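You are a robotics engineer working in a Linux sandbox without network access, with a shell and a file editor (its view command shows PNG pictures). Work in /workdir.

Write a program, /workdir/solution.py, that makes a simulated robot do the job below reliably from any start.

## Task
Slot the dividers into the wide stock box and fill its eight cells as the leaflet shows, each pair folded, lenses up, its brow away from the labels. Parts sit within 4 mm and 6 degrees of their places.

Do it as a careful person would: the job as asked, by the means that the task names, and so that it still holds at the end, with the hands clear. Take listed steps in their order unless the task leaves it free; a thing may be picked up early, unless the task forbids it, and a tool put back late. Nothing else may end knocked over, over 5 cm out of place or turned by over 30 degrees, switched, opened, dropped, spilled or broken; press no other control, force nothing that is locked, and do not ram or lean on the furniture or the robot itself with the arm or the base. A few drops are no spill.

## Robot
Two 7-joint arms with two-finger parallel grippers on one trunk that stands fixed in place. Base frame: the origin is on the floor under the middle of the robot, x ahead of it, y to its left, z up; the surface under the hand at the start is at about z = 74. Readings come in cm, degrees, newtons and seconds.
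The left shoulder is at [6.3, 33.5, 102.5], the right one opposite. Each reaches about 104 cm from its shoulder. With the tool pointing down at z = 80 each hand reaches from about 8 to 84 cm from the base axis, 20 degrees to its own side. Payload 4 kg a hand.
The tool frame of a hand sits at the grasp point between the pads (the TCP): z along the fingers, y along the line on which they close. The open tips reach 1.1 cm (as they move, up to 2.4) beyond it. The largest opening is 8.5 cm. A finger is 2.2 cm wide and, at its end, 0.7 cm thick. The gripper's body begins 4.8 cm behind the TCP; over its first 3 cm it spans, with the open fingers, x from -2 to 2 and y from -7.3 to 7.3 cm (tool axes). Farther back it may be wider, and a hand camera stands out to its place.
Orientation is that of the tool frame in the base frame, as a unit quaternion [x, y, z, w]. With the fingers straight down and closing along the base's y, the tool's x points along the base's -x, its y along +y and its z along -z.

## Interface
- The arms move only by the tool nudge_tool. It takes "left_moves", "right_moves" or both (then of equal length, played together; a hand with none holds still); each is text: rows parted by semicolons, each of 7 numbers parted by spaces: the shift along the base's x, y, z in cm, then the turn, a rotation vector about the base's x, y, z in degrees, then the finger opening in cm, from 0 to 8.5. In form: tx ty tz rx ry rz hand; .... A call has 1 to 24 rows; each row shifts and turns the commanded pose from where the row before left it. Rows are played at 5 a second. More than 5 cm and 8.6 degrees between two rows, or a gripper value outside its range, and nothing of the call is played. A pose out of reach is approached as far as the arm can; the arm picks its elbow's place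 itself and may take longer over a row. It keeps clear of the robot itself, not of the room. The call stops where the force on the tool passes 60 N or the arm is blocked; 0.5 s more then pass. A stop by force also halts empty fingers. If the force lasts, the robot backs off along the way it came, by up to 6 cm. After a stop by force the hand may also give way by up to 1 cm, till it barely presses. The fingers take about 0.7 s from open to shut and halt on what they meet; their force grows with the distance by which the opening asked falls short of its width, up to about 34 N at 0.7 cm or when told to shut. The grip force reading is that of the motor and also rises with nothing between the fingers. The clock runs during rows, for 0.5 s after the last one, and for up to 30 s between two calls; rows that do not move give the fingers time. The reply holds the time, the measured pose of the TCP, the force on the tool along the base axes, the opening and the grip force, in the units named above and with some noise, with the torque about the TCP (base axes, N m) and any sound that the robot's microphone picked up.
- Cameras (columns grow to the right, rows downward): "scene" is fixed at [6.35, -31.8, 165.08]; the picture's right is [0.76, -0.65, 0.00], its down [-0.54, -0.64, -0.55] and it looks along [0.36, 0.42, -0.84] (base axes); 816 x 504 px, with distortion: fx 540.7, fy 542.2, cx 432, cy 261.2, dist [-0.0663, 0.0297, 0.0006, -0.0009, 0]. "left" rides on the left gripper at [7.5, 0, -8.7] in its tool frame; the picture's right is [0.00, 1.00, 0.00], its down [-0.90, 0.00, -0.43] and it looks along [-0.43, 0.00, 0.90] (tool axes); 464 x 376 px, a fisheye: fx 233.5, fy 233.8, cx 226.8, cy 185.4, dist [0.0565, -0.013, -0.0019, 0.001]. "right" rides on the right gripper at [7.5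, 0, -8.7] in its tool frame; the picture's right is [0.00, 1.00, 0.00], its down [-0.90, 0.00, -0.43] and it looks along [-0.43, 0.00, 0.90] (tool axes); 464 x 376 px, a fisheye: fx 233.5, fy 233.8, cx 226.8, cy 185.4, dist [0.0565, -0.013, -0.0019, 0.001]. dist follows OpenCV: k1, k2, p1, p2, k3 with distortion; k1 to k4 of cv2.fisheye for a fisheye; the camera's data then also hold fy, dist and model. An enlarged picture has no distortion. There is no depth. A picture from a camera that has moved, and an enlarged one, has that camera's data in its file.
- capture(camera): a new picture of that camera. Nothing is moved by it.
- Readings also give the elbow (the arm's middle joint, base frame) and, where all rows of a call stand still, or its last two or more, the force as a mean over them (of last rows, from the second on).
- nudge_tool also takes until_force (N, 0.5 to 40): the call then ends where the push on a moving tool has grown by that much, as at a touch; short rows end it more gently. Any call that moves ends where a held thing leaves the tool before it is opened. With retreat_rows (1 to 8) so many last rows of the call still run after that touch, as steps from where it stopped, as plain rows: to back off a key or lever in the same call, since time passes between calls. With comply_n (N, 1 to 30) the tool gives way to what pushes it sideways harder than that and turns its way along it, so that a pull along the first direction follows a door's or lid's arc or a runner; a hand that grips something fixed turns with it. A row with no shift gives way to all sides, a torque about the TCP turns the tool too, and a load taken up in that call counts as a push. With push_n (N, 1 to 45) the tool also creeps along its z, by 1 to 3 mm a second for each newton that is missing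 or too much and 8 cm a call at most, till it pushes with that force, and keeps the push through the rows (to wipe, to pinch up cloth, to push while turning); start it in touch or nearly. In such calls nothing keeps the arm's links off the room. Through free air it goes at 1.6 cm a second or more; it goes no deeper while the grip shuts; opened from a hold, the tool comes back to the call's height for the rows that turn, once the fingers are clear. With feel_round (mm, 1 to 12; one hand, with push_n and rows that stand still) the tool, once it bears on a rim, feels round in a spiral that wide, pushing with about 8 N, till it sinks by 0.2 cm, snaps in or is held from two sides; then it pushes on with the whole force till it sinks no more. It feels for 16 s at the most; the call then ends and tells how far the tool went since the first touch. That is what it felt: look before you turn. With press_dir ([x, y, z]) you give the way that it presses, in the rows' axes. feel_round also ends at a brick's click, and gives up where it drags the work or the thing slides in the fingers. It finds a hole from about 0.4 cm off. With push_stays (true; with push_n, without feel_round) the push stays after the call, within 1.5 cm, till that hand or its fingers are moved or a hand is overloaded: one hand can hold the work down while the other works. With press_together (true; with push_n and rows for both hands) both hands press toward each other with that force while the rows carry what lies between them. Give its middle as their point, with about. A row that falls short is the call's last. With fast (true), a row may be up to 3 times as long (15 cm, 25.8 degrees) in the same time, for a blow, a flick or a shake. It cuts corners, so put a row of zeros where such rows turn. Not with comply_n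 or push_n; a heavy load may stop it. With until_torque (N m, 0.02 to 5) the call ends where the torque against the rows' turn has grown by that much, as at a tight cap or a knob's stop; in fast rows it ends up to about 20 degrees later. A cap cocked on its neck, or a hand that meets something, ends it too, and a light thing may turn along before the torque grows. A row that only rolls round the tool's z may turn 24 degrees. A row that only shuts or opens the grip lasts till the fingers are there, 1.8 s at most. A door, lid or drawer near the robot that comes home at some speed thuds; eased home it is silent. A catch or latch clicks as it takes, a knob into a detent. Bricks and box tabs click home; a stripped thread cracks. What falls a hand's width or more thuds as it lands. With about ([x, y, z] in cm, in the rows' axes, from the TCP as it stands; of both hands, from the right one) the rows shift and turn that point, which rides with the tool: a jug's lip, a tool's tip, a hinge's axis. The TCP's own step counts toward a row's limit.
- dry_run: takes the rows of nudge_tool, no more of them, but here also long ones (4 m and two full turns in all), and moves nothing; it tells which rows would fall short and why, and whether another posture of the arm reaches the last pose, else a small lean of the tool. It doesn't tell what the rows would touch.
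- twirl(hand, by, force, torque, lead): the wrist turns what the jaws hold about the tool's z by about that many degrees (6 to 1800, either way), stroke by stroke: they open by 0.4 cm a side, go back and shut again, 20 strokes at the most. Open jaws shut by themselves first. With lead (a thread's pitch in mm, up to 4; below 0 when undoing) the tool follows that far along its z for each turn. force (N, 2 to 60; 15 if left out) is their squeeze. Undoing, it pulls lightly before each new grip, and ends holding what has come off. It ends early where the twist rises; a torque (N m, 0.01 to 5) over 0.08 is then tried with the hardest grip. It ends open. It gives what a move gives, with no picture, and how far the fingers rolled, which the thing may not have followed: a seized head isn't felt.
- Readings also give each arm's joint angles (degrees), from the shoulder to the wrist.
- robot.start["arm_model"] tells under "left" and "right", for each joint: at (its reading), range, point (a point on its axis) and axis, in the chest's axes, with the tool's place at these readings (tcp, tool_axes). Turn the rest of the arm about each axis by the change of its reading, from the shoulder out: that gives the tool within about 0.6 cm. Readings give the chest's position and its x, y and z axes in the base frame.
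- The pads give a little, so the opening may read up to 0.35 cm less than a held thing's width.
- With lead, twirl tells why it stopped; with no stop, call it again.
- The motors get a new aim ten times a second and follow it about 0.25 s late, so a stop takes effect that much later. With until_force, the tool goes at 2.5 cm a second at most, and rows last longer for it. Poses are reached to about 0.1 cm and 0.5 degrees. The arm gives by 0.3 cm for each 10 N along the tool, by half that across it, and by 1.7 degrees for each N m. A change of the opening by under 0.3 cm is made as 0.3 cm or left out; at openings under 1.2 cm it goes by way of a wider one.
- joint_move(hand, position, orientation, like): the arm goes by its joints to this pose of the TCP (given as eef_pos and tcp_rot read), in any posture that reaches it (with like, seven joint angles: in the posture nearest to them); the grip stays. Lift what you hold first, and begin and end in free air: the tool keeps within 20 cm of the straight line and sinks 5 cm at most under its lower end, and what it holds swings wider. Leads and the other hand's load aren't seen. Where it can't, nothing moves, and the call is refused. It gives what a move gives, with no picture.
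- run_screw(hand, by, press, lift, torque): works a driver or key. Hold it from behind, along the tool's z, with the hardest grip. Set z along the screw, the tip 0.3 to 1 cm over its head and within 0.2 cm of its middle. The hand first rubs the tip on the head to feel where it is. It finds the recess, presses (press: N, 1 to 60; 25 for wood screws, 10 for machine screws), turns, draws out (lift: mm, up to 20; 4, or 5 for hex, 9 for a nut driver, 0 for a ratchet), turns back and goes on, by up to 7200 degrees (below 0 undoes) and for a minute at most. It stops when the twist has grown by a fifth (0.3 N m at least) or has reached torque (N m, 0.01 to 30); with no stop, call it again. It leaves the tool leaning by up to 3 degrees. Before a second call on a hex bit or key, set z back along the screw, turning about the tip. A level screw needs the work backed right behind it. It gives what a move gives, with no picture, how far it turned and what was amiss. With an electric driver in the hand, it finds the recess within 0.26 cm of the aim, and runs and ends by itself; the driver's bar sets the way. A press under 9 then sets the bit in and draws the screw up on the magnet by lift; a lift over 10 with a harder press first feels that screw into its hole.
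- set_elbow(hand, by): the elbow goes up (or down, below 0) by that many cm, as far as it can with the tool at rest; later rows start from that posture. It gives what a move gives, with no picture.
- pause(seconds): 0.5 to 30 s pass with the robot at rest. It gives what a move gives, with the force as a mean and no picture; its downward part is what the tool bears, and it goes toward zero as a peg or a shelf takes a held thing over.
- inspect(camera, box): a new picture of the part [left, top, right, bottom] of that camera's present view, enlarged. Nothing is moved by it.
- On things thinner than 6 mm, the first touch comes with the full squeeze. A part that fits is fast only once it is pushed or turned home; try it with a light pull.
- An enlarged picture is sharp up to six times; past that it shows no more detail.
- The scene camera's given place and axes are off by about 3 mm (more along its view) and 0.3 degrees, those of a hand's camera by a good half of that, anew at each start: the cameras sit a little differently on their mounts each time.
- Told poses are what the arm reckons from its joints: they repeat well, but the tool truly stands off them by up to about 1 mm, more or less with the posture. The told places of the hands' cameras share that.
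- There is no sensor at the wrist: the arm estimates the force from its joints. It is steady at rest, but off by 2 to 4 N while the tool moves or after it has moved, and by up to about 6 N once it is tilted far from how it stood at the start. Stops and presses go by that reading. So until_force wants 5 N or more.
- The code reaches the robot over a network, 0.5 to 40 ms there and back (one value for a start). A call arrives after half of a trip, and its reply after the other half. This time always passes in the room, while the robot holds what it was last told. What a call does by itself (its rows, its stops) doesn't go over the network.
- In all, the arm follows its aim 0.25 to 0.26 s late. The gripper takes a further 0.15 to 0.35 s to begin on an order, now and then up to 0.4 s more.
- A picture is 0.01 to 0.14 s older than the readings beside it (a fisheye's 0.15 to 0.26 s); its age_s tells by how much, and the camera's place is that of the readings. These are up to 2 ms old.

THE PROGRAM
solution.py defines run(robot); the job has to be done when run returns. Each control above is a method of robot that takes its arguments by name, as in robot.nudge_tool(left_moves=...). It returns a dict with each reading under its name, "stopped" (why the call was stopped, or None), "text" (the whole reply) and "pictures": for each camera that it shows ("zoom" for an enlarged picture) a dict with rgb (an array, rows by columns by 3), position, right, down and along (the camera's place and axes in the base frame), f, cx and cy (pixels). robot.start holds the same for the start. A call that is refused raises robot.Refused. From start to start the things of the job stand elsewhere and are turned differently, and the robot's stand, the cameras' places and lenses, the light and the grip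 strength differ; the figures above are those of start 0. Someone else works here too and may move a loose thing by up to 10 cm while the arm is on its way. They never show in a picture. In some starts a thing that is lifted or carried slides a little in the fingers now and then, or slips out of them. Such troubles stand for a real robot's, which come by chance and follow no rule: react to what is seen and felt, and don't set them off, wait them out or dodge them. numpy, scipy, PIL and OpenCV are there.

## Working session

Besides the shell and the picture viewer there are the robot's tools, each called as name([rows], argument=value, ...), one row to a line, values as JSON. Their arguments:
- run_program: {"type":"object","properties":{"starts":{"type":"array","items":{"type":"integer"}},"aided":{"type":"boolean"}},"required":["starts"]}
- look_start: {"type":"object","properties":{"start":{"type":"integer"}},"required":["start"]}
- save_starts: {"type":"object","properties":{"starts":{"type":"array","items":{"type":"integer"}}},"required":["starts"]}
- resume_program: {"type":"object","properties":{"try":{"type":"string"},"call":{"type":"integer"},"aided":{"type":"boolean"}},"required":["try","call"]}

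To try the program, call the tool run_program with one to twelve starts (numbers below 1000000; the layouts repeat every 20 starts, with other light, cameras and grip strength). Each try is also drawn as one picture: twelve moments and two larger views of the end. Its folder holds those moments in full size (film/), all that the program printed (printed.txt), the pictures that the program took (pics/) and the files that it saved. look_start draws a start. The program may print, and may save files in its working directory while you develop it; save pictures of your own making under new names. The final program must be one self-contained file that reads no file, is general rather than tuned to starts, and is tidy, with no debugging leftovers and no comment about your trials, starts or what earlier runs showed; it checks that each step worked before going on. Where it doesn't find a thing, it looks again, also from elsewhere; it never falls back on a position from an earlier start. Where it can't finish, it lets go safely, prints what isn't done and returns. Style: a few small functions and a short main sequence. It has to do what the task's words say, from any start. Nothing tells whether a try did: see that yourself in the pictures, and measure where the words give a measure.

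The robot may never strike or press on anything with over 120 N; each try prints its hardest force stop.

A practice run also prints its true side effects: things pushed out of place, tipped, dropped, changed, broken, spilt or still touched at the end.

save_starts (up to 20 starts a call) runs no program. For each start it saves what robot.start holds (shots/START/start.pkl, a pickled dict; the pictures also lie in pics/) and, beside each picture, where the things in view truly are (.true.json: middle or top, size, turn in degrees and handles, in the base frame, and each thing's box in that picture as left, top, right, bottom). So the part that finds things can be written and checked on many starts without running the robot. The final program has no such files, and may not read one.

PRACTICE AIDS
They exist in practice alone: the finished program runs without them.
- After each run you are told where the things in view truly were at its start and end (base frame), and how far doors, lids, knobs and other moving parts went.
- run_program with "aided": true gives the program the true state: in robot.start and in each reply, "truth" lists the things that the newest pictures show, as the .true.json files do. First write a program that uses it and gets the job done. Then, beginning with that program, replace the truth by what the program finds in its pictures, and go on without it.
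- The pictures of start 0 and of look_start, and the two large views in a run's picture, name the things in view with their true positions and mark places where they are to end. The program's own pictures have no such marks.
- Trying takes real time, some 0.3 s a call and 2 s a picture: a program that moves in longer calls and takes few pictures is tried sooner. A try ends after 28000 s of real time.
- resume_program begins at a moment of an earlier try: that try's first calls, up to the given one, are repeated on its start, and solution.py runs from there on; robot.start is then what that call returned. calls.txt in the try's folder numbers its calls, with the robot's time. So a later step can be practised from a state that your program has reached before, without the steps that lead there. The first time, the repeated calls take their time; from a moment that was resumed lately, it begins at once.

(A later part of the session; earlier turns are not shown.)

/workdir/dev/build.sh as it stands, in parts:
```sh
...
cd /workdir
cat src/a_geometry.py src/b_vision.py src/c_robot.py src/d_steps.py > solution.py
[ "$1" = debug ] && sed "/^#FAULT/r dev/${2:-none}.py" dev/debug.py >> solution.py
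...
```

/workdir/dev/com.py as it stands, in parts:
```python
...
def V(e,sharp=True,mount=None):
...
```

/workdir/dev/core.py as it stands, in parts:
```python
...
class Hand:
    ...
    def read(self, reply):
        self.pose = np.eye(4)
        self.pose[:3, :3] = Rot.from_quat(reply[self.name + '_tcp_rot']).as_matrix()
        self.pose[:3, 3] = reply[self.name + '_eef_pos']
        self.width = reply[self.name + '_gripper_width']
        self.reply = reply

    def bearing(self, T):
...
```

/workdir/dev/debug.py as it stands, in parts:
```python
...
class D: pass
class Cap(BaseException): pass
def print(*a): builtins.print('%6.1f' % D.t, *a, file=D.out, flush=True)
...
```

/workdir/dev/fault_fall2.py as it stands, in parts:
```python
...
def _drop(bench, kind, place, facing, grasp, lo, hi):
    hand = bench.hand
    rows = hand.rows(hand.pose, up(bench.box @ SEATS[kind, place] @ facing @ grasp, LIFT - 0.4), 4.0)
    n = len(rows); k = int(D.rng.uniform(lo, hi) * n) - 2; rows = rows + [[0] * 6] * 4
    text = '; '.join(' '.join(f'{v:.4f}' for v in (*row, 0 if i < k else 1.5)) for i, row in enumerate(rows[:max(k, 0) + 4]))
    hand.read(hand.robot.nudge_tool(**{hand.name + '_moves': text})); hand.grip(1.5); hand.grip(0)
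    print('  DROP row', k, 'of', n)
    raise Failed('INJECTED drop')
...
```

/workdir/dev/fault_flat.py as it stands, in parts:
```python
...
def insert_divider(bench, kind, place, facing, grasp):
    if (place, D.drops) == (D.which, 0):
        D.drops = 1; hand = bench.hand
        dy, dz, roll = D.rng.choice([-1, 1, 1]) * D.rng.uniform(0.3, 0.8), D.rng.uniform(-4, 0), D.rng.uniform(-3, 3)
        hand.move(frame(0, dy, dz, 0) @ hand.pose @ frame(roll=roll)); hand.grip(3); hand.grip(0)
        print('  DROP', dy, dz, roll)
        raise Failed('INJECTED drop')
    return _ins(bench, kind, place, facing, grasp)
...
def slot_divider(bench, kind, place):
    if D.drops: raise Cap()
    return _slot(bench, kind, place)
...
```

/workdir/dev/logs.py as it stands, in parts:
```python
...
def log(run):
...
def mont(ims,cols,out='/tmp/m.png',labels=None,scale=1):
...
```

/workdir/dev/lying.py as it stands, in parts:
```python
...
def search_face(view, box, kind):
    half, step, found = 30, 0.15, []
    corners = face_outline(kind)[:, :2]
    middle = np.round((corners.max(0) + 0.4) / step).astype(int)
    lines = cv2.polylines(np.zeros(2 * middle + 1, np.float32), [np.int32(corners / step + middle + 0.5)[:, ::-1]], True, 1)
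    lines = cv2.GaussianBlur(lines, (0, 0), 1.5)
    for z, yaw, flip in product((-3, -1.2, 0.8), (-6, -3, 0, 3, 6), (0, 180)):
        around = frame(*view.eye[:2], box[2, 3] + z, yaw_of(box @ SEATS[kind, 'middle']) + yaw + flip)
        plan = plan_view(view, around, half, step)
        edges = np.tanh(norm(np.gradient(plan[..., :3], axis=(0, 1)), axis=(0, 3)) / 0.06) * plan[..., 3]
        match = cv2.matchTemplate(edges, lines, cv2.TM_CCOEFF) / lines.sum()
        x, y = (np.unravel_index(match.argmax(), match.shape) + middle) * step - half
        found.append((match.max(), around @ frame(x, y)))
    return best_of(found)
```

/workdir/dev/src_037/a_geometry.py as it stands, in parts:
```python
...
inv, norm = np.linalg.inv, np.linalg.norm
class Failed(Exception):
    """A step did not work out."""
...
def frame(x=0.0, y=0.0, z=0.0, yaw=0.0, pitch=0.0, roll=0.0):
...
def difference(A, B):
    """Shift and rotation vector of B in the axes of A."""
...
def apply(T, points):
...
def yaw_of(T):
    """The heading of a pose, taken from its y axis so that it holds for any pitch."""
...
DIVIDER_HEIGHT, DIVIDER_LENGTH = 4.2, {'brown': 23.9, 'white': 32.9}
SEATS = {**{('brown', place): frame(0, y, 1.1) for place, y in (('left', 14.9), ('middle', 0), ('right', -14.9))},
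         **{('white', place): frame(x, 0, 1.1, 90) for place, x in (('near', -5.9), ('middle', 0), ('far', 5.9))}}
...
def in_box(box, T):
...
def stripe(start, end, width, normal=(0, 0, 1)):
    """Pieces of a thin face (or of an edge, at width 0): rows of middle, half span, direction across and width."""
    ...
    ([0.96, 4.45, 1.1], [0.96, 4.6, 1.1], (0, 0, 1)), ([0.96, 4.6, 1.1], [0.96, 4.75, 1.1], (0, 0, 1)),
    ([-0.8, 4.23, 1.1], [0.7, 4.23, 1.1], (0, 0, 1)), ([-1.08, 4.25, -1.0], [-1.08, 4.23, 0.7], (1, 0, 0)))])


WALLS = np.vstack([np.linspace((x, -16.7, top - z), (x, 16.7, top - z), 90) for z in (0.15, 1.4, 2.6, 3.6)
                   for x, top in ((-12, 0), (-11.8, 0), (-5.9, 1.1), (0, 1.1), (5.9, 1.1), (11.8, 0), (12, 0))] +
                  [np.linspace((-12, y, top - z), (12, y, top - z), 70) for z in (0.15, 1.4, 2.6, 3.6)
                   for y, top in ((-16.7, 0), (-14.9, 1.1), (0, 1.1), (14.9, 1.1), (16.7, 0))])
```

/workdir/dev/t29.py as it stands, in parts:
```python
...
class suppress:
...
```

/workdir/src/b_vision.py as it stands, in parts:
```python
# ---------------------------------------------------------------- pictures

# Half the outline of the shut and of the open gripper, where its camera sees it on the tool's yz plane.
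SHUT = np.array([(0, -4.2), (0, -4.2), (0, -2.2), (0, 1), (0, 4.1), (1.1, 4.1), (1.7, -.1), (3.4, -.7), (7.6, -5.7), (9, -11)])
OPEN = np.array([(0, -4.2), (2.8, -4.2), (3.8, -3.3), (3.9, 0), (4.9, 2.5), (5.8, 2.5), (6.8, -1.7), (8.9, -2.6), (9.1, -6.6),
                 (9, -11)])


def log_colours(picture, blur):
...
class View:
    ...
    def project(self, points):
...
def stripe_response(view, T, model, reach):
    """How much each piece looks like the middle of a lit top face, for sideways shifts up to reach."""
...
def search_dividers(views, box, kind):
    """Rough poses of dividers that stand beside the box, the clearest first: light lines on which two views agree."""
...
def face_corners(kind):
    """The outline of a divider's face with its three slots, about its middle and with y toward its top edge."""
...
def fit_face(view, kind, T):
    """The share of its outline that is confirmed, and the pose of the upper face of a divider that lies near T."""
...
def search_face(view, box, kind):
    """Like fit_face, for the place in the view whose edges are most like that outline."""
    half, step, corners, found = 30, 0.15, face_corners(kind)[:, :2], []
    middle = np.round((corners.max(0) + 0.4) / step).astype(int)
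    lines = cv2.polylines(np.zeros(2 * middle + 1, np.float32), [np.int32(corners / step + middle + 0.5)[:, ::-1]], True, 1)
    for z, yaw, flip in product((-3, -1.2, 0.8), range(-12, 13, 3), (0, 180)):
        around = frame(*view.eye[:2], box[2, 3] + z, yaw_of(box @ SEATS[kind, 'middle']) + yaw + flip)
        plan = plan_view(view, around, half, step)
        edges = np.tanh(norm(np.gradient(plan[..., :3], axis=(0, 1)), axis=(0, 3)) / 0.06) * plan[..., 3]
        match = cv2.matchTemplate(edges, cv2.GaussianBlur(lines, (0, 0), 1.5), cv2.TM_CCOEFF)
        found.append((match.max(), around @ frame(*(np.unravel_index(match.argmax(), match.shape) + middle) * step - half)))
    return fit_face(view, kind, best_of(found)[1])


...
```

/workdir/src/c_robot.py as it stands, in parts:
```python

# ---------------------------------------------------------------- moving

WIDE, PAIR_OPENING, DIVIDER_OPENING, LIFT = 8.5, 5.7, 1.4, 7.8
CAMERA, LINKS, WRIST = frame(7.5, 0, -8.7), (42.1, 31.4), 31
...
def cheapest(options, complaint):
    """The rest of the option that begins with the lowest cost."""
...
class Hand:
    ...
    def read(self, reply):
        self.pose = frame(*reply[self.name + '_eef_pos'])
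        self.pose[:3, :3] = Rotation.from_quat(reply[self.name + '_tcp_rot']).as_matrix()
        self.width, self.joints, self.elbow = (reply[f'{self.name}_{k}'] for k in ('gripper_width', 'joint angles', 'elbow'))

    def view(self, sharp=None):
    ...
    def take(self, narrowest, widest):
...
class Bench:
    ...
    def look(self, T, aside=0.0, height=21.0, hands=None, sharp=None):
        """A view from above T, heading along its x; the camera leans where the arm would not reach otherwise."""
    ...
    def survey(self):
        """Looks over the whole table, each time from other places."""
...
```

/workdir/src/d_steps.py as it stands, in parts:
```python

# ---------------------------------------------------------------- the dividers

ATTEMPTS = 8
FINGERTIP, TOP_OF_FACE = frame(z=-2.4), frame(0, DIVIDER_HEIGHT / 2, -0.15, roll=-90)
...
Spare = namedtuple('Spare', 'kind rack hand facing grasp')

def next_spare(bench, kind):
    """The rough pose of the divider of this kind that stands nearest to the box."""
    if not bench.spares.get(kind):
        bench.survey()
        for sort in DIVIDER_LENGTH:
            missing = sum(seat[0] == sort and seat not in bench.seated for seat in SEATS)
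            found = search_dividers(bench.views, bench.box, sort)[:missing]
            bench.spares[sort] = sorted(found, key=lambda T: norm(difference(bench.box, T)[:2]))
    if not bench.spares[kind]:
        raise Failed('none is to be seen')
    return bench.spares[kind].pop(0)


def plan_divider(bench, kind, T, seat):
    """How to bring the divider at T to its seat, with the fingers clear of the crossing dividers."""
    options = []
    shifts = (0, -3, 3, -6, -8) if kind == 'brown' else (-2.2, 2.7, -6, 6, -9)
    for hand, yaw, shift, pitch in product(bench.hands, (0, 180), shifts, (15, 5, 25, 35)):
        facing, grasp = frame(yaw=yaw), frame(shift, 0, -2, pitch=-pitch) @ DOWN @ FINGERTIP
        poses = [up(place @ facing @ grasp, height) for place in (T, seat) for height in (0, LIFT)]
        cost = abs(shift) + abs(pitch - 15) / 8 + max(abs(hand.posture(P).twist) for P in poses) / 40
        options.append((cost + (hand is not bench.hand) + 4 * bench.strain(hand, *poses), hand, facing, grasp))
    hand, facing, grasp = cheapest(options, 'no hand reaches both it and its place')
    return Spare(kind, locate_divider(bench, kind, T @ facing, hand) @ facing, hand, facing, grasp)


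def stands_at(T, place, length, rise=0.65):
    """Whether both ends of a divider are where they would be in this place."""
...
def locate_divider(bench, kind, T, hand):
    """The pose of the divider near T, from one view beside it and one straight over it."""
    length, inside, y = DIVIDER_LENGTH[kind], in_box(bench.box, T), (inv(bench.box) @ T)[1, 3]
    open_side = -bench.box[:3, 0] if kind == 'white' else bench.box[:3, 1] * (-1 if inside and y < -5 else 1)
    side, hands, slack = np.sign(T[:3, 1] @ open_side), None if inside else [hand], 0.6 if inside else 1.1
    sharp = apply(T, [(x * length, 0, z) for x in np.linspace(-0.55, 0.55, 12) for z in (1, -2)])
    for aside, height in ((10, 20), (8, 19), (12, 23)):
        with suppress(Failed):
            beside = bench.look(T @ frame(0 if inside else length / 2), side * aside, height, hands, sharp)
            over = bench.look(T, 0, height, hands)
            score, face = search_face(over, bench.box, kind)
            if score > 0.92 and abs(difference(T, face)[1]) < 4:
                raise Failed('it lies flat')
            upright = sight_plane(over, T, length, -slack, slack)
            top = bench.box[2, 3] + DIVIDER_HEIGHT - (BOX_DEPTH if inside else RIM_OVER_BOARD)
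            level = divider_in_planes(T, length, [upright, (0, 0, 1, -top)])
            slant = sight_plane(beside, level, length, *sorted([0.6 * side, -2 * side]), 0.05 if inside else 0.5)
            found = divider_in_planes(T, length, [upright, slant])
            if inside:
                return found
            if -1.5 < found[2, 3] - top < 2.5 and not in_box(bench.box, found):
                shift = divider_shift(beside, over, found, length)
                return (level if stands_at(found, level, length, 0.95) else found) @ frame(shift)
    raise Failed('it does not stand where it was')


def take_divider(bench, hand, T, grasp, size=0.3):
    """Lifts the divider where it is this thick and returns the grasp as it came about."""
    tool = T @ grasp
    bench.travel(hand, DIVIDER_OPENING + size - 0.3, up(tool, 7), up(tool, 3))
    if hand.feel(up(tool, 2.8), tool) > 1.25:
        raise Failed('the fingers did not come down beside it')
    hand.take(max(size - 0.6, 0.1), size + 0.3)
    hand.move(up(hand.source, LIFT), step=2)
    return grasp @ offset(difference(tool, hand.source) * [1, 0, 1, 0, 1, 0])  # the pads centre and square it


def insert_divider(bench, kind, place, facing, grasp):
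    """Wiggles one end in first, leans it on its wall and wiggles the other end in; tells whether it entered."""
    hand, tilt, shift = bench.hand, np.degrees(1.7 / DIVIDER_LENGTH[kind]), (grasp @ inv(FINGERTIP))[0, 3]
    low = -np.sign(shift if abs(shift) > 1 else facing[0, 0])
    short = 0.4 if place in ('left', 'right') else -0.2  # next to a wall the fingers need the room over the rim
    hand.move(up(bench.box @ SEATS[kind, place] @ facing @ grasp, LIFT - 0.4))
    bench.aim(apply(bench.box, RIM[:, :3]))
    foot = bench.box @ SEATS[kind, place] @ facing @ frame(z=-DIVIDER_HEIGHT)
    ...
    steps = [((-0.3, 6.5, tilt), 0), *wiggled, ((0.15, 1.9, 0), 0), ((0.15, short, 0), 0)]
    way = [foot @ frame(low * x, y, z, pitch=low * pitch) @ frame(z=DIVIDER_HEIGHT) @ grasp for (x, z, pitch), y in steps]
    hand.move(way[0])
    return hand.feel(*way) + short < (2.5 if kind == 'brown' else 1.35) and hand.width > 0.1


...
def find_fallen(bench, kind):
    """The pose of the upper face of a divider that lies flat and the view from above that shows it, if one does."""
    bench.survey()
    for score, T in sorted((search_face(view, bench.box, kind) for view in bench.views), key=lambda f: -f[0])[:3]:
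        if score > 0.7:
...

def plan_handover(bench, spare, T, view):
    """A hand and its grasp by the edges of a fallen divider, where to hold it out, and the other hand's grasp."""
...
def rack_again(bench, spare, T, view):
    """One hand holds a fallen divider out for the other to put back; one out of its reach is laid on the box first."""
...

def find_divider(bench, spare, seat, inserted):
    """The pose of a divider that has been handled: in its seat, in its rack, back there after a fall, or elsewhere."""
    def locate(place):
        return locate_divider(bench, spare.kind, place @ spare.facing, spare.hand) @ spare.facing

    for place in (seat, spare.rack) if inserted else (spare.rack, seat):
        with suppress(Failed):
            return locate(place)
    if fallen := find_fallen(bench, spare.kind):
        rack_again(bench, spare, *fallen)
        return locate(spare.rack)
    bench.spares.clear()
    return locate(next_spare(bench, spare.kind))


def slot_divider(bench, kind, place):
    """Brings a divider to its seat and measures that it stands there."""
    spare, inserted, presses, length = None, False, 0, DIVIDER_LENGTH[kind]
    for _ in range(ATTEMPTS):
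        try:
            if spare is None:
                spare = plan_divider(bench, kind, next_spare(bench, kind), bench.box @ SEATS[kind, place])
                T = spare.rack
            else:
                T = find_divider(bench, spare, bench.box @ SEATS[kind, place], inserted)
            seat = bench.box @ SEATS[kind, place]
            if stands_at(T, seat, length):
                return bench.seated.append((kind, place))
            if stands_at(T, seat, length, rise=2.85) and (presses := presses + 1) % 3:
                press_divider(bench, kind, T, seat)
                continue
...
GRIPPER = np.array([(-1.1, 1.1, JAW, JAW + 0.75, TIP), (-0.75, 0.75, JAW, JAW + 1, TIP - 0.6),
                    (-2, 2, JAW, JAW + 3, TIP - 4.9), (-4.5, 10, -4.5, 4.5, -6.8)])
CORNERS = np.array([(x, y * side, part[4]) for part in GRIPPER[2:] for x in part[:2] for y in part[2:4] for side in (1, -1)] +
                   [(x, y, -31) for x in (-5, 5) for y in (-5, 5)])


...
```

View /tmp/m.png

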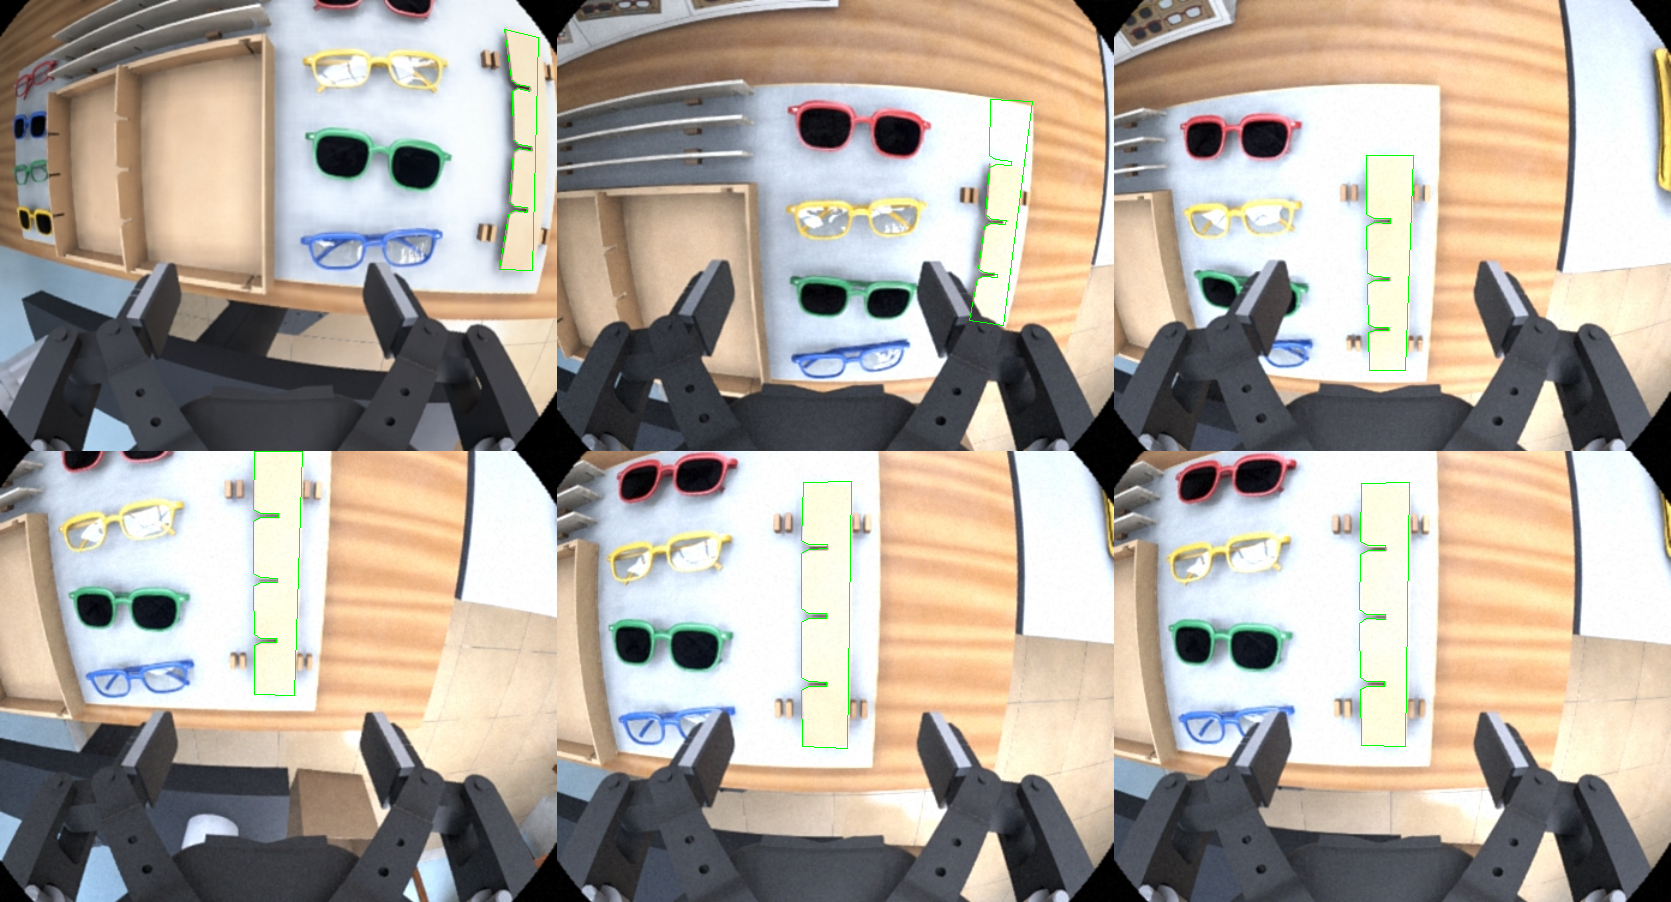

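```bash
cd /workdir; cat > dev/t67.py <<'E'
exec(open('/workdir/dev/com.py').read())
L=log('039_start193')
corners = face_corners('brown')
model = np.vstack([stripe(a, b, 0) for a, b in zip(corners, np.roll(corners, 1, 0))])
for i in (50,52):
    e=L[i]; v=V(e); s,T=search_face(v,e['box'],'brown')
    r,sh=stripe_response(v,T,model,0.1); print(s, np.round(r.max(1)*100).astype(int))
    p=v.project(apply(T,[[3,y,0] for y in np.arange(-2.7,-1.4,0.1)])).round().astype(int); print(e['pic']['rgb'][p[:,1],p[:,0]].T)
E
python dev/t67.py; cat dev/t60.py | head -40
```

```text
0.863013698630137 [330 353 413 293   1   3  12  21  26  10   7   6   9   9   7   6   5   5   5   3   5   7   9  34  35  14   6   3   2   3   3   0  10  14   8   4   3  15  38  31  37  38
  50  13   7   9   8   6   6  15  35  34  24  33  37  13   6   6   5   5   6  20  47  38  36  38  43  19   5  12  15  20  11]
[[246 244 238 233 229 246 255 255 255 255 255 255 253 254]
 [254 249 248 244 237 249 255 255 255 255 255 253 255 255]
 [255 254 253 251 244 250 251 241 238 238 238 235 236 238]]
0.6301369863013698 [ 1  2  2  2  2  9 20 26 33 11  6  5  4  2  4  4  4  3  3  2  4  4 15 39 38 12  5  1  3  4  4  2 11 22 13  5  4 13 42 39 35 52 58 11  2  4  5  4  3 12 44 28 33 30 51 13
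  3  4  4  4  2 14 73 51 35 43 59 13  2  5 12 27 17]
[[247 248 245 246 245 255 255 255 255 255 255 252 254 255]
 [253 255 255 253 253 255 255 255 255 254 255 253 255 255]
 [252 254 255 255 255 255 252 249 246 246 247 243 245 245]]
exec(open('/workdir/dev/com.py').read()); exec(open('/workdir/dev/lying.py').read())
import time
def rep(r,i,e,kind,sharp=False):
    v=V(e,sharp); t0=time.time()
    s,T=search_face(v,e['box'],kind); t1=time.time(); q,F=fit_face(v,kind,T)
    ly=[t for t in e['truth'] if t['name']==kind+' divider' and t['tilt']>20]
    err=''
    if ly:
        t=min(ly,key=lambda t:norm(np.array(t['centre'])-F[:3,3])); err='err %s tilt %d/%d off %s'%(F[:3,3]-[0,0,.15]-t['centre'],np.degrees(np.arccos(F[1,1]*0+F[2,1])),t['tilt'],(t['centre']-v.eye)[:2].round(0))
    print(r[4:],i,e['tag'],kind,'match %.2f fit %.2f'%(s,q),(inv(e['box'])@F)[:3,3].round(1),'yaw %.0f pitch %.0f'%(yaw_of(inv(e['box'])@F),np.degrees(np.arcsin(F[2,0]))),err,'%.1fs'%(t1-t0))
if __name__=='__main__':
  for r in ('034_start164','034_start165','034_start166','034_start167','034_start169','034_start172'):
    for i,e in enumerate(log(r)):
        if e['tag'] in('path','over') and any(t['tilt']>20 for t in e['truth'] if 'divider' in t['name']): rep(r,i,e,e['kind'])
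```

```bash
cd /workdir; cat > dev/t67.py <<'E'
exec(open('/workdir/dev/com.py').read())
L=log('039_start193'); ims=[]
for i,e in enumerate(L[:45]):
    if e.get('zooms') and i>26 and apply(inv(e['box']),V(e,False).eye)[1]<-25:
        s0,T=search_face(V(e,False),e['box'],'brown'); s1,T1=fit_face(V(e),'brown',T)
        print(i,s0,s1,(inv(e['box'])@T)[:3,3],(inv(e['box'])@T1)[:3,3])
        if not ims: ims=[e['pic']['rgb']]+[cv2.resize(cv2.imdecode(p['png'],1)[:,:,::-1],(464,376)) for b,p in e['zooms']]
mont(ims[:3],3)
E
python dev/t67.py
```

```text
29 0.8356164383561644 0.8904109589041096 [  2.9  -42.43  -1.86] [  2.87 -42.4   -1.83]
31 0.6301369863013698 0.7945205479452054 [  9.11 -42.29  -1.04] [  9.06 -42.32  -0.99]
33 0.7671232876712328 1.0 [  2.84 -42.48  -1.86] [  2.83 -42.47  -1.84]
35 0.8356164383561644 0.8356164383561644 [-0.05 -1.72  0.69] [-0.04 -1.88  0.79]
39 0.8767123287671232 0.9041095890410958 [ 0.02 -1.58  0.74] [ 0.01 -1.66  0.73]
```

View /tmp/m.png

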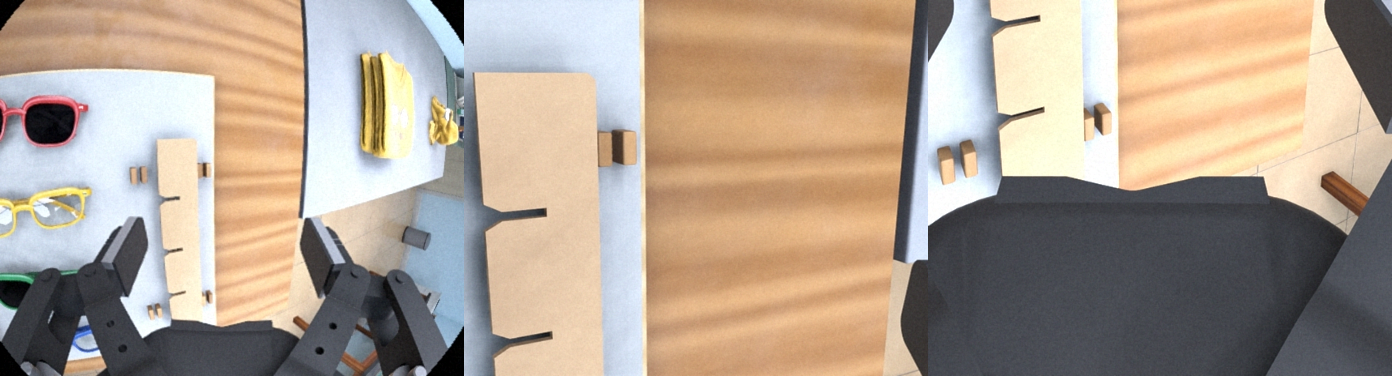

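```bash
cd /workdir; python - <<'E'
import re,glob,numpy as np
R=[]
for f in sorted(glob.glob('runs/0[23][0-9]_*/out.txt')):
    n=int(f[5:8])
    if n<22: continue
    prev=''
    for l in open(f):
        if '==' in l: first=True; kind=l.split()[2]
        m=re.search(r'divider at \[(.*?)\] yaw (\S+) pitch (\S+) from rough \[(.*?)\].*tilt (\d+)',l)
        if m:
            p=np.array(m[1].split(),float); d=np.array(m[4].split(),float)
            if abs(p[0])>13.4 or abs(p[1])>19.5: R.append((first,kind,f[5:17],d[1],d[2],float(m[2]),float(m[3]),int(m[5]),p[2]))
            first=False
for kind in ('brown','white'):
    A=np.array([r[3:7] for r in R if r[0] and r[1]==kind]); A[:,2]=(A[:,2]+45)%90-45; print(kind,len(A),np.percentile(abs(A),[50,95,99,100],axis=0).T.round(2).tolist())
for r in R:
    if not r[0] and (abs(r[3])>0.3 or abs(r[4])>0.3) and r[7]<60: print(r[1:])
E
```

```text
brown 255 [[0.07, 0.22, 0.32, 0.44], [0.03, 0.17, 0.22, 0.31], [0.2, 0.7, 0.8, 0.9], [0.0, 0.0, 0.0, 0.0]]
white 166 [[0.19, 0.3, 0.41, 0.45], [0.06, 0.18, 0.25, 0.33], [0.3, 1.17, 1.63, 1.7], [0.0, 0.0, 0.1, 0.1]]
('brown', '026_start94/', np.float64(0.32), np.float64(0.14), -0.6, -0.0, 0, np.float64(0.7))
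('white', '027_start114', np.float64(-0.54), np.float64(0.99), -89.5, -1.4, 9, np.float64(1.62))
('white', '027_start116', np.float64(0.42), np.float64(0.06), -90.8, -0.0, 7, np.float64(0.7))
('white', '027_start116', np.float64(0.1), np.float64(1.02), -90.2, -0.0, 0, np.float64(1.69))
('brown', '028_start110', np.float64(0.41), np.float64(-0.07), -0.6, 0.0, 5, np.float64(0.7))
('brown', '033_start140', np.float64(0.59), np.float64(0.58), -0.2, 2.8, 8, np.float64(1.31))
('brown', '033_start143', np.float64(0.41), np.float64(0.78), -0.6, 2.7, 8, np.float64(1.5))
('brown', '033_start143', np.float64(0.02), np.float64(0.43), -0.4, 0.1, 0, np.float64(1.93))
('brown', '037_start175', np.float64(0.15), np.float64(0.64), -0.5, -2.6, 4, np.float64(1.36))
('brown', '039_start178', np.float64(0.58), np.float64(1.04), -0.3, -0.0, 0, np.float64(1.75))
('brown', '039_start192', np.float64(-1.04), np.float64(0.01), 0.1, -0.0, 55, np.float64(0.69))
('brown', '039_start192', np.float64(1.01), np.float64(0.0), -0.1, -0.0, 55, np.float64(0.69))
('brown', '039_start192', np.float64(0.72), np.float64(-1.31), -1.1, 0.4, 55, np.float64(-0.64))
('brown', '039_start194', np.float64(0.2), np.float64(1.07), 0.5, 0.1, 3, np.float64(1.84))
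('brown', '039_start195', np.float64(0.35), np.float64(1.06), 0.0, 0.1, 0, np.float64(1.7))
('brown', '039_start196', np.float64(-0.67), np.float64(1.1), -0.9, -0.0, 0, np.float64(1.83))
('brown', '039_start197', np.float64(-0.55), np.float64(0.08), 0.0, -0.0, 8, np.float64(0.69))
```

```bash
cd /workdir; python - <<'E'
p='src/d_steps.py'; s=open(p).read()
old=s[s.index("def next_spare"):s.index("def plan_divider")]
new='''def standing_spares(bench, kind):
    """Rough poses of the dividers of this kind that the survey shows beside the box, the nearest first."""
    missing = sum(seat[0] == kind and seat not in bench.seated for seat in SEATS)
    found = search_dividers(bench.views, bench.box, kind)[:missing]
    return sorted(found, key=lambda T: norm(difference(bench.box, T)[:2]))


def next_spare(bench, kind):
    if not bench.spares.get(kind):
        bench.survey()
        bench.spares = {sort: standing_spares(bench, sort) for sort in DIVIDER_LENGTH}
    if not bench.spares[kind]:
        raise Failed('none is to be seen')
    return bench.spares[kind].pop(0)


'''
s=s.replace(old,new)
s=s.replace("""    hand, facing, grasp = cheapest(options, 'no hand reaches both it and its place')
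    return Spare(kind, locate_divider(bench, kind, T @ facing, hand) @ facing, hand, facing, grasp)
""","""    return Spare(kind, T, *cheapest(options, 'no hand reaches both it and its place'))
""")
s=s.replace("if -1.5 < found[2, 3] - top < 2.5","if -1 < found[2, 3] - top < 2.5")
s=s.replace("hand.take(max(size - 0.6, 0.1), size + 0.3)","hand.take(max(size - 0.6, 0.1), size + 0.2)")
old=s[s.index("    for score, T in sorted((search_face"):s.index("def plan_handover")]
new='''    for score, T in sorted((search_face(view, bench.box, kind) for view in bench.views), key=lambda f: -f[0])[:6]:
        if score > 0.6:
            view = bench.look(frame(*T[:3, 3], yaw_of(bench.box)), height=24, sharp=apply(T, face_corners(kind)))
            score, T = fit_face(view, kind, T)
            if score > 0.88:
                return T, view
    return None


'''
s=s.replace(old,new)
old=s[s.index("def find_divider"):s.index("            if stands_at(T, seat, length):")]
new='''def find_divider(bench, spare, seat, inserted):
    """The pose of a divider in its seat, in its rack or back there after a fall; None if others are to go first."""
    def locate(place):
        return locate_divider(bench, spare.kind, place @ spare.facing, spare.hand) @ spare.facing

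    for place in (seat, spare.rack) if inserted else (spare.rack, seat):
        with suppress(Failed):
            return locate(place)
    fallen, others = find_fallen(bench, spare.kind), bench.spares[spare.kind]
    if fallen and (in_box(bench.box, fallen[0]) or not others):
        rack_again(bench, spare, *fallen)
        return locate(spare.rack)
    bench.spares[spare.kind] = [*(others or standing_spares(bench, spare.kind)), spare.rack]
    return None


def slot_divider(bench, kind, place):
    """Brings a divider to its seat and measures that it stands there."""
    spare, inserted, presses, length = None, False, 0, DIVIDER_LENGTH[kind]
    for _ in range(ATTEMPTS):
        try:
            if untouched := spare is None:
                spare = plan_divider(bench, kind, next_spare(bench, kind), bench.box @ SEATS[kind, place])
            T, seat = find_divider(bench, spare, bench.box @ SEATS[kind, place], inserted), bench.box @ SEATS[kind, place]
            if T is None:
                spare, inserted = None, False
                continue
            if untouched:
                spare = spare._replace(rack=T)
'''
s=s.replace(old,new)
open(p,'w').write(s)
E
grep -n "def outline" -A8 src/b_vision.py | head -12
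```

```text
297:def outline(view, colour):
298-    """The border of all that has this colour: rows of a ray and the outward direction across it."""
299-    mask = view.tint(colour)
300-    border = np.r_[np.argwhere(np.diff(mask, axis=0)) + [0.5, 0], np.argwhere(np.diff(mask, axis=1)) + [0, 0.5]]
301-    slopes = [ndimage.map_coordinates(s, border.T, order=1) for s in np.gradient(cv2.GaussianBlur(mask, (0, 0), 1))]
302-    rays = view.rays(border[:, ::-1])
303-    return np.c_[rays, unit(view.rays((border - unit(np.transpose(slopes)))[:, ::-1]) - rays)]
304-
305-
```

```bash
cd /workdir; python - <<'E'
def sub(p,pairs):
    s=open(p).read()
    for a,b in pairs:
        assert a in s,(p,a)
        s=s.replace(a,b)
    open(p,'w').write(s)
sub('src/b_vision.py',[
("""SHUT = np.array([(0, -4.2), (0, -4.2), (0, -2.2), (0, 1), (0, 4.1), (1.1, 4.1), (1.7, -.1), (3.4, -.7), (7.6, -5.7), (9, -11)])
OPEN = np.array([(0, -4.2), (2.8, -4.2), (3.8, -3.3), (3.9, 0), (4.9, 2.5), (5.8, 2.5), (6.8, -1.7), (8.9, -2.6), (9.1, -6.6),
                 (9, -11)])
""","""SHUT = np.array([(0, -4.2), (0, -4.2), (0, -2.2), (0, 1), (0, 4.1),
                 (1.1, 4.1), (1.7, -.1), (3.4, -.7), (7.6, -5.7), (9, -11)])
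OPEN = np.array([(0, -4.2), (2.8, -4.2), (3.8, -3.3), (3.9, 0), (4.9, 2.5),
                 (5.8, 2.5), (6.8, -1.7), (8.9, -2.6), (9.1, -6.6), (9, -11)])
"""),
("""    lines = cv2.polylines(np.zeros(2 * middle + 1, np.float32), [np.int32(corners / step + middle + 0.5)[:, ::-1]], True, 1)
""","""    pixels = np.int32(corners / step + middle + 0.5)[:, ::-1]
    lines = cv2.GaussianBlur(cv2.polylines(np.zeros(2 * middle + 1, np.float32), [pixels], True, 1), (0, 0), 1.5)
"""),
("""        match = cv2.matchTemplate(edges, cv2.GaussianBlur(lines, (0, 0), 1.5), cv2.TM_CCOEFF)
        found.append((match.max(), around @ frame(*(np.unravel_index(match.argmax(), match.shape) + middle) * step - half)))
""","""        match = cv2.matchTemplate(edges, lines, cv2.TM_CCOEFF)
        x, y = (np.unravel_index(match.argmax(), match.shape) + middle) * step - half
        found.append((match.max(), around @ frame(x, y)))
"""),
("# ---------------------------------------------------------------- pictures","\n\n# ---------------------------------------------------------------- pictures"),
])
sub('src/a_geometry.py',[("""(1, 0, 0)))])


WALLS""","""(1, 0, 0)))])
WALLS""")])
sub('src/c_robot.py',[
("""        self.width, self.joints, self.elbow = (reply[f'{self.name}_{k}'] for k in ('gripper_width', 'joint angles', 'elbow'))
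""","""        self.width = reply[self.name + '_gripper_width']
        self.joints, self.elbow = reply[self.name + '_joint angles'], reply[self.name + '_elbow']
"""),
("\n# ---------------------------------------------------------------- moving","\n\n# ---------------------------------------------------------------- moving"),
])
sub('src/d_steps.py',[
("\n# ---------------------------------------------------------------- the dividers","\n\n# ---------------------------------------------------------------- the dividers"),
("""    way = [foot @ frame(low * x, y, z, pitch=low * pitch) @ frame(z=DIVIDER_HEIGHT) @ grasp for (x, z, pitch), y in steps]
""","""    held = frame(z=DIVIDER_HEIGHT) @ grasp
    way = [foot @ frame(low * x, y, z, pitch=low * pitch) @ held for (x, z, pitch), y in steps]
"""),
("""CORNERS = np.array([(x, y * side, part[4]) for part in GRIPPER[2:] for x in part[:2] for y in part[2:4] for side in (1, -1)] +
                   [(x, y, -31) for x in (-5, 5) for y in (-5, 5)])
""","""CORNERS = np.array([(x, y, part[4]) for part in GRIPPER[2:] for x in part[:2] for y in (*part[2:4], *-part[2:4])] +
                   [(x, y, -WRIST) for x in (-5, 5) for y in (-5, 5)])
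"""),
("""def find_divider(bench, spare, seat, inserted):""","""def find_divider(bench, spare, place, inserted):"""),
("""    def locate(place):
        return locate_divider(bench, spare.kind, place @ spare.facing, spare.hand) @ spare.facing

    for place in (seat, spare.rack) if inserted else (spare.rack, seat):
        with suppress(Failed):
            return locate(place)
""","""    def locate(T):
        return locate_divider(bench, spare.kind, T @ spare.facing, spare.hand) @ spare.facing

    seat = bench.box @ SEATS[spare.kind, place]
    for T in (seat, spare.rack) if inserted else (spare.rack, seat):
        with suppress(Failed):
            return locate(T)
"""),
("find_divider(bench, spare, bench.box @ SEATS[kind, place], inserted)","find_divider(bench, spare, place, inserted)"),
("""                return bench.seated.append((kind, place))
""","""                bench.seated.append((kind, place))
                return
"""),
])
E
sed -i "s/hand.read(hand/hand.read(hand/" dev/fault_flat.py; dev/build.sh debug fault_flat; awk 'length>120{print FILENAME": "FNR": "length}' src/*.py; sed -n '/^def slot_divider/,/^# ----/p' src/d_steps.py
# make the injected drop topple more often
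python - <<'E'
p='/workdir/dev/fault_flat.py'; s=open(p).read()
s=s.replace("D.rng.choice([-1, 1, 1]) * D.rng.uniform(0.3, 0.8), D.rng.uniform(-4, 0), D.rng.uniform(-3, 3)","D.rng.choice([-1, 1]) * D.rng.uniform(0.7, 1.1), D.rng.uniform(-2, 0), D.rng.uniform(-5, 5)")
s=s.replace("    if D.drops: raise Cap()","    if kind == 'white': raise Cap()").replace("560","750")
open(p,'w').write(s)
E
dev/build.sh debug fault_flat
```

```text
1358 solution.py
def slot_divider(bench, kind, place):
    """Brings a divider to its seat and measures that it stands there."""
    spare, inserted, presses, length = None, False, 0, DIVIDER_LENGTH[kind]
    for _ in range(ATTEMPTS):
        try:
            if untouched := spare is None:
                spare = plan_divider(bench, kind, next_spare(bench, kind), bench.box @ SEATS[kind, place])
            T, seat = find_divider(bench, spare, place, inserted), bench.box @ SEATS[kind, place]
            if T is None:
                spare, inserted = None, False
                continue
            if untouched:
                spare = spare._replace(rack=T)
            if stands_at(T, seat, length):
                bench.seated.append((kind, place))
                return
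            if stands_at(T, seat, length, rise=2.85) and (presses := presses + 1) % 3:
                press_divider(bench, kind, T, seat)
                continue
            inserted = False
            grasp = take_divider(bench, spare.hand, T @ spare.facing, spare.grasp)
            if not (inserted := insert_divider(bench, kind, place, spare.facing, grasp)):
                spare.hand.source = spare.rack @ spare.facing @ grasp
                raise Failed('it did not go down')
            spare.hand.let_go()
        except Failed as failure:
            print(f'{place} {kind} divider: {failure}')
            bench.recover()
    raise Failed(f'the {place} {kind} divider is not in its place')


# ---------------------------------------------------------------- the glasses
1358 solution.py
```

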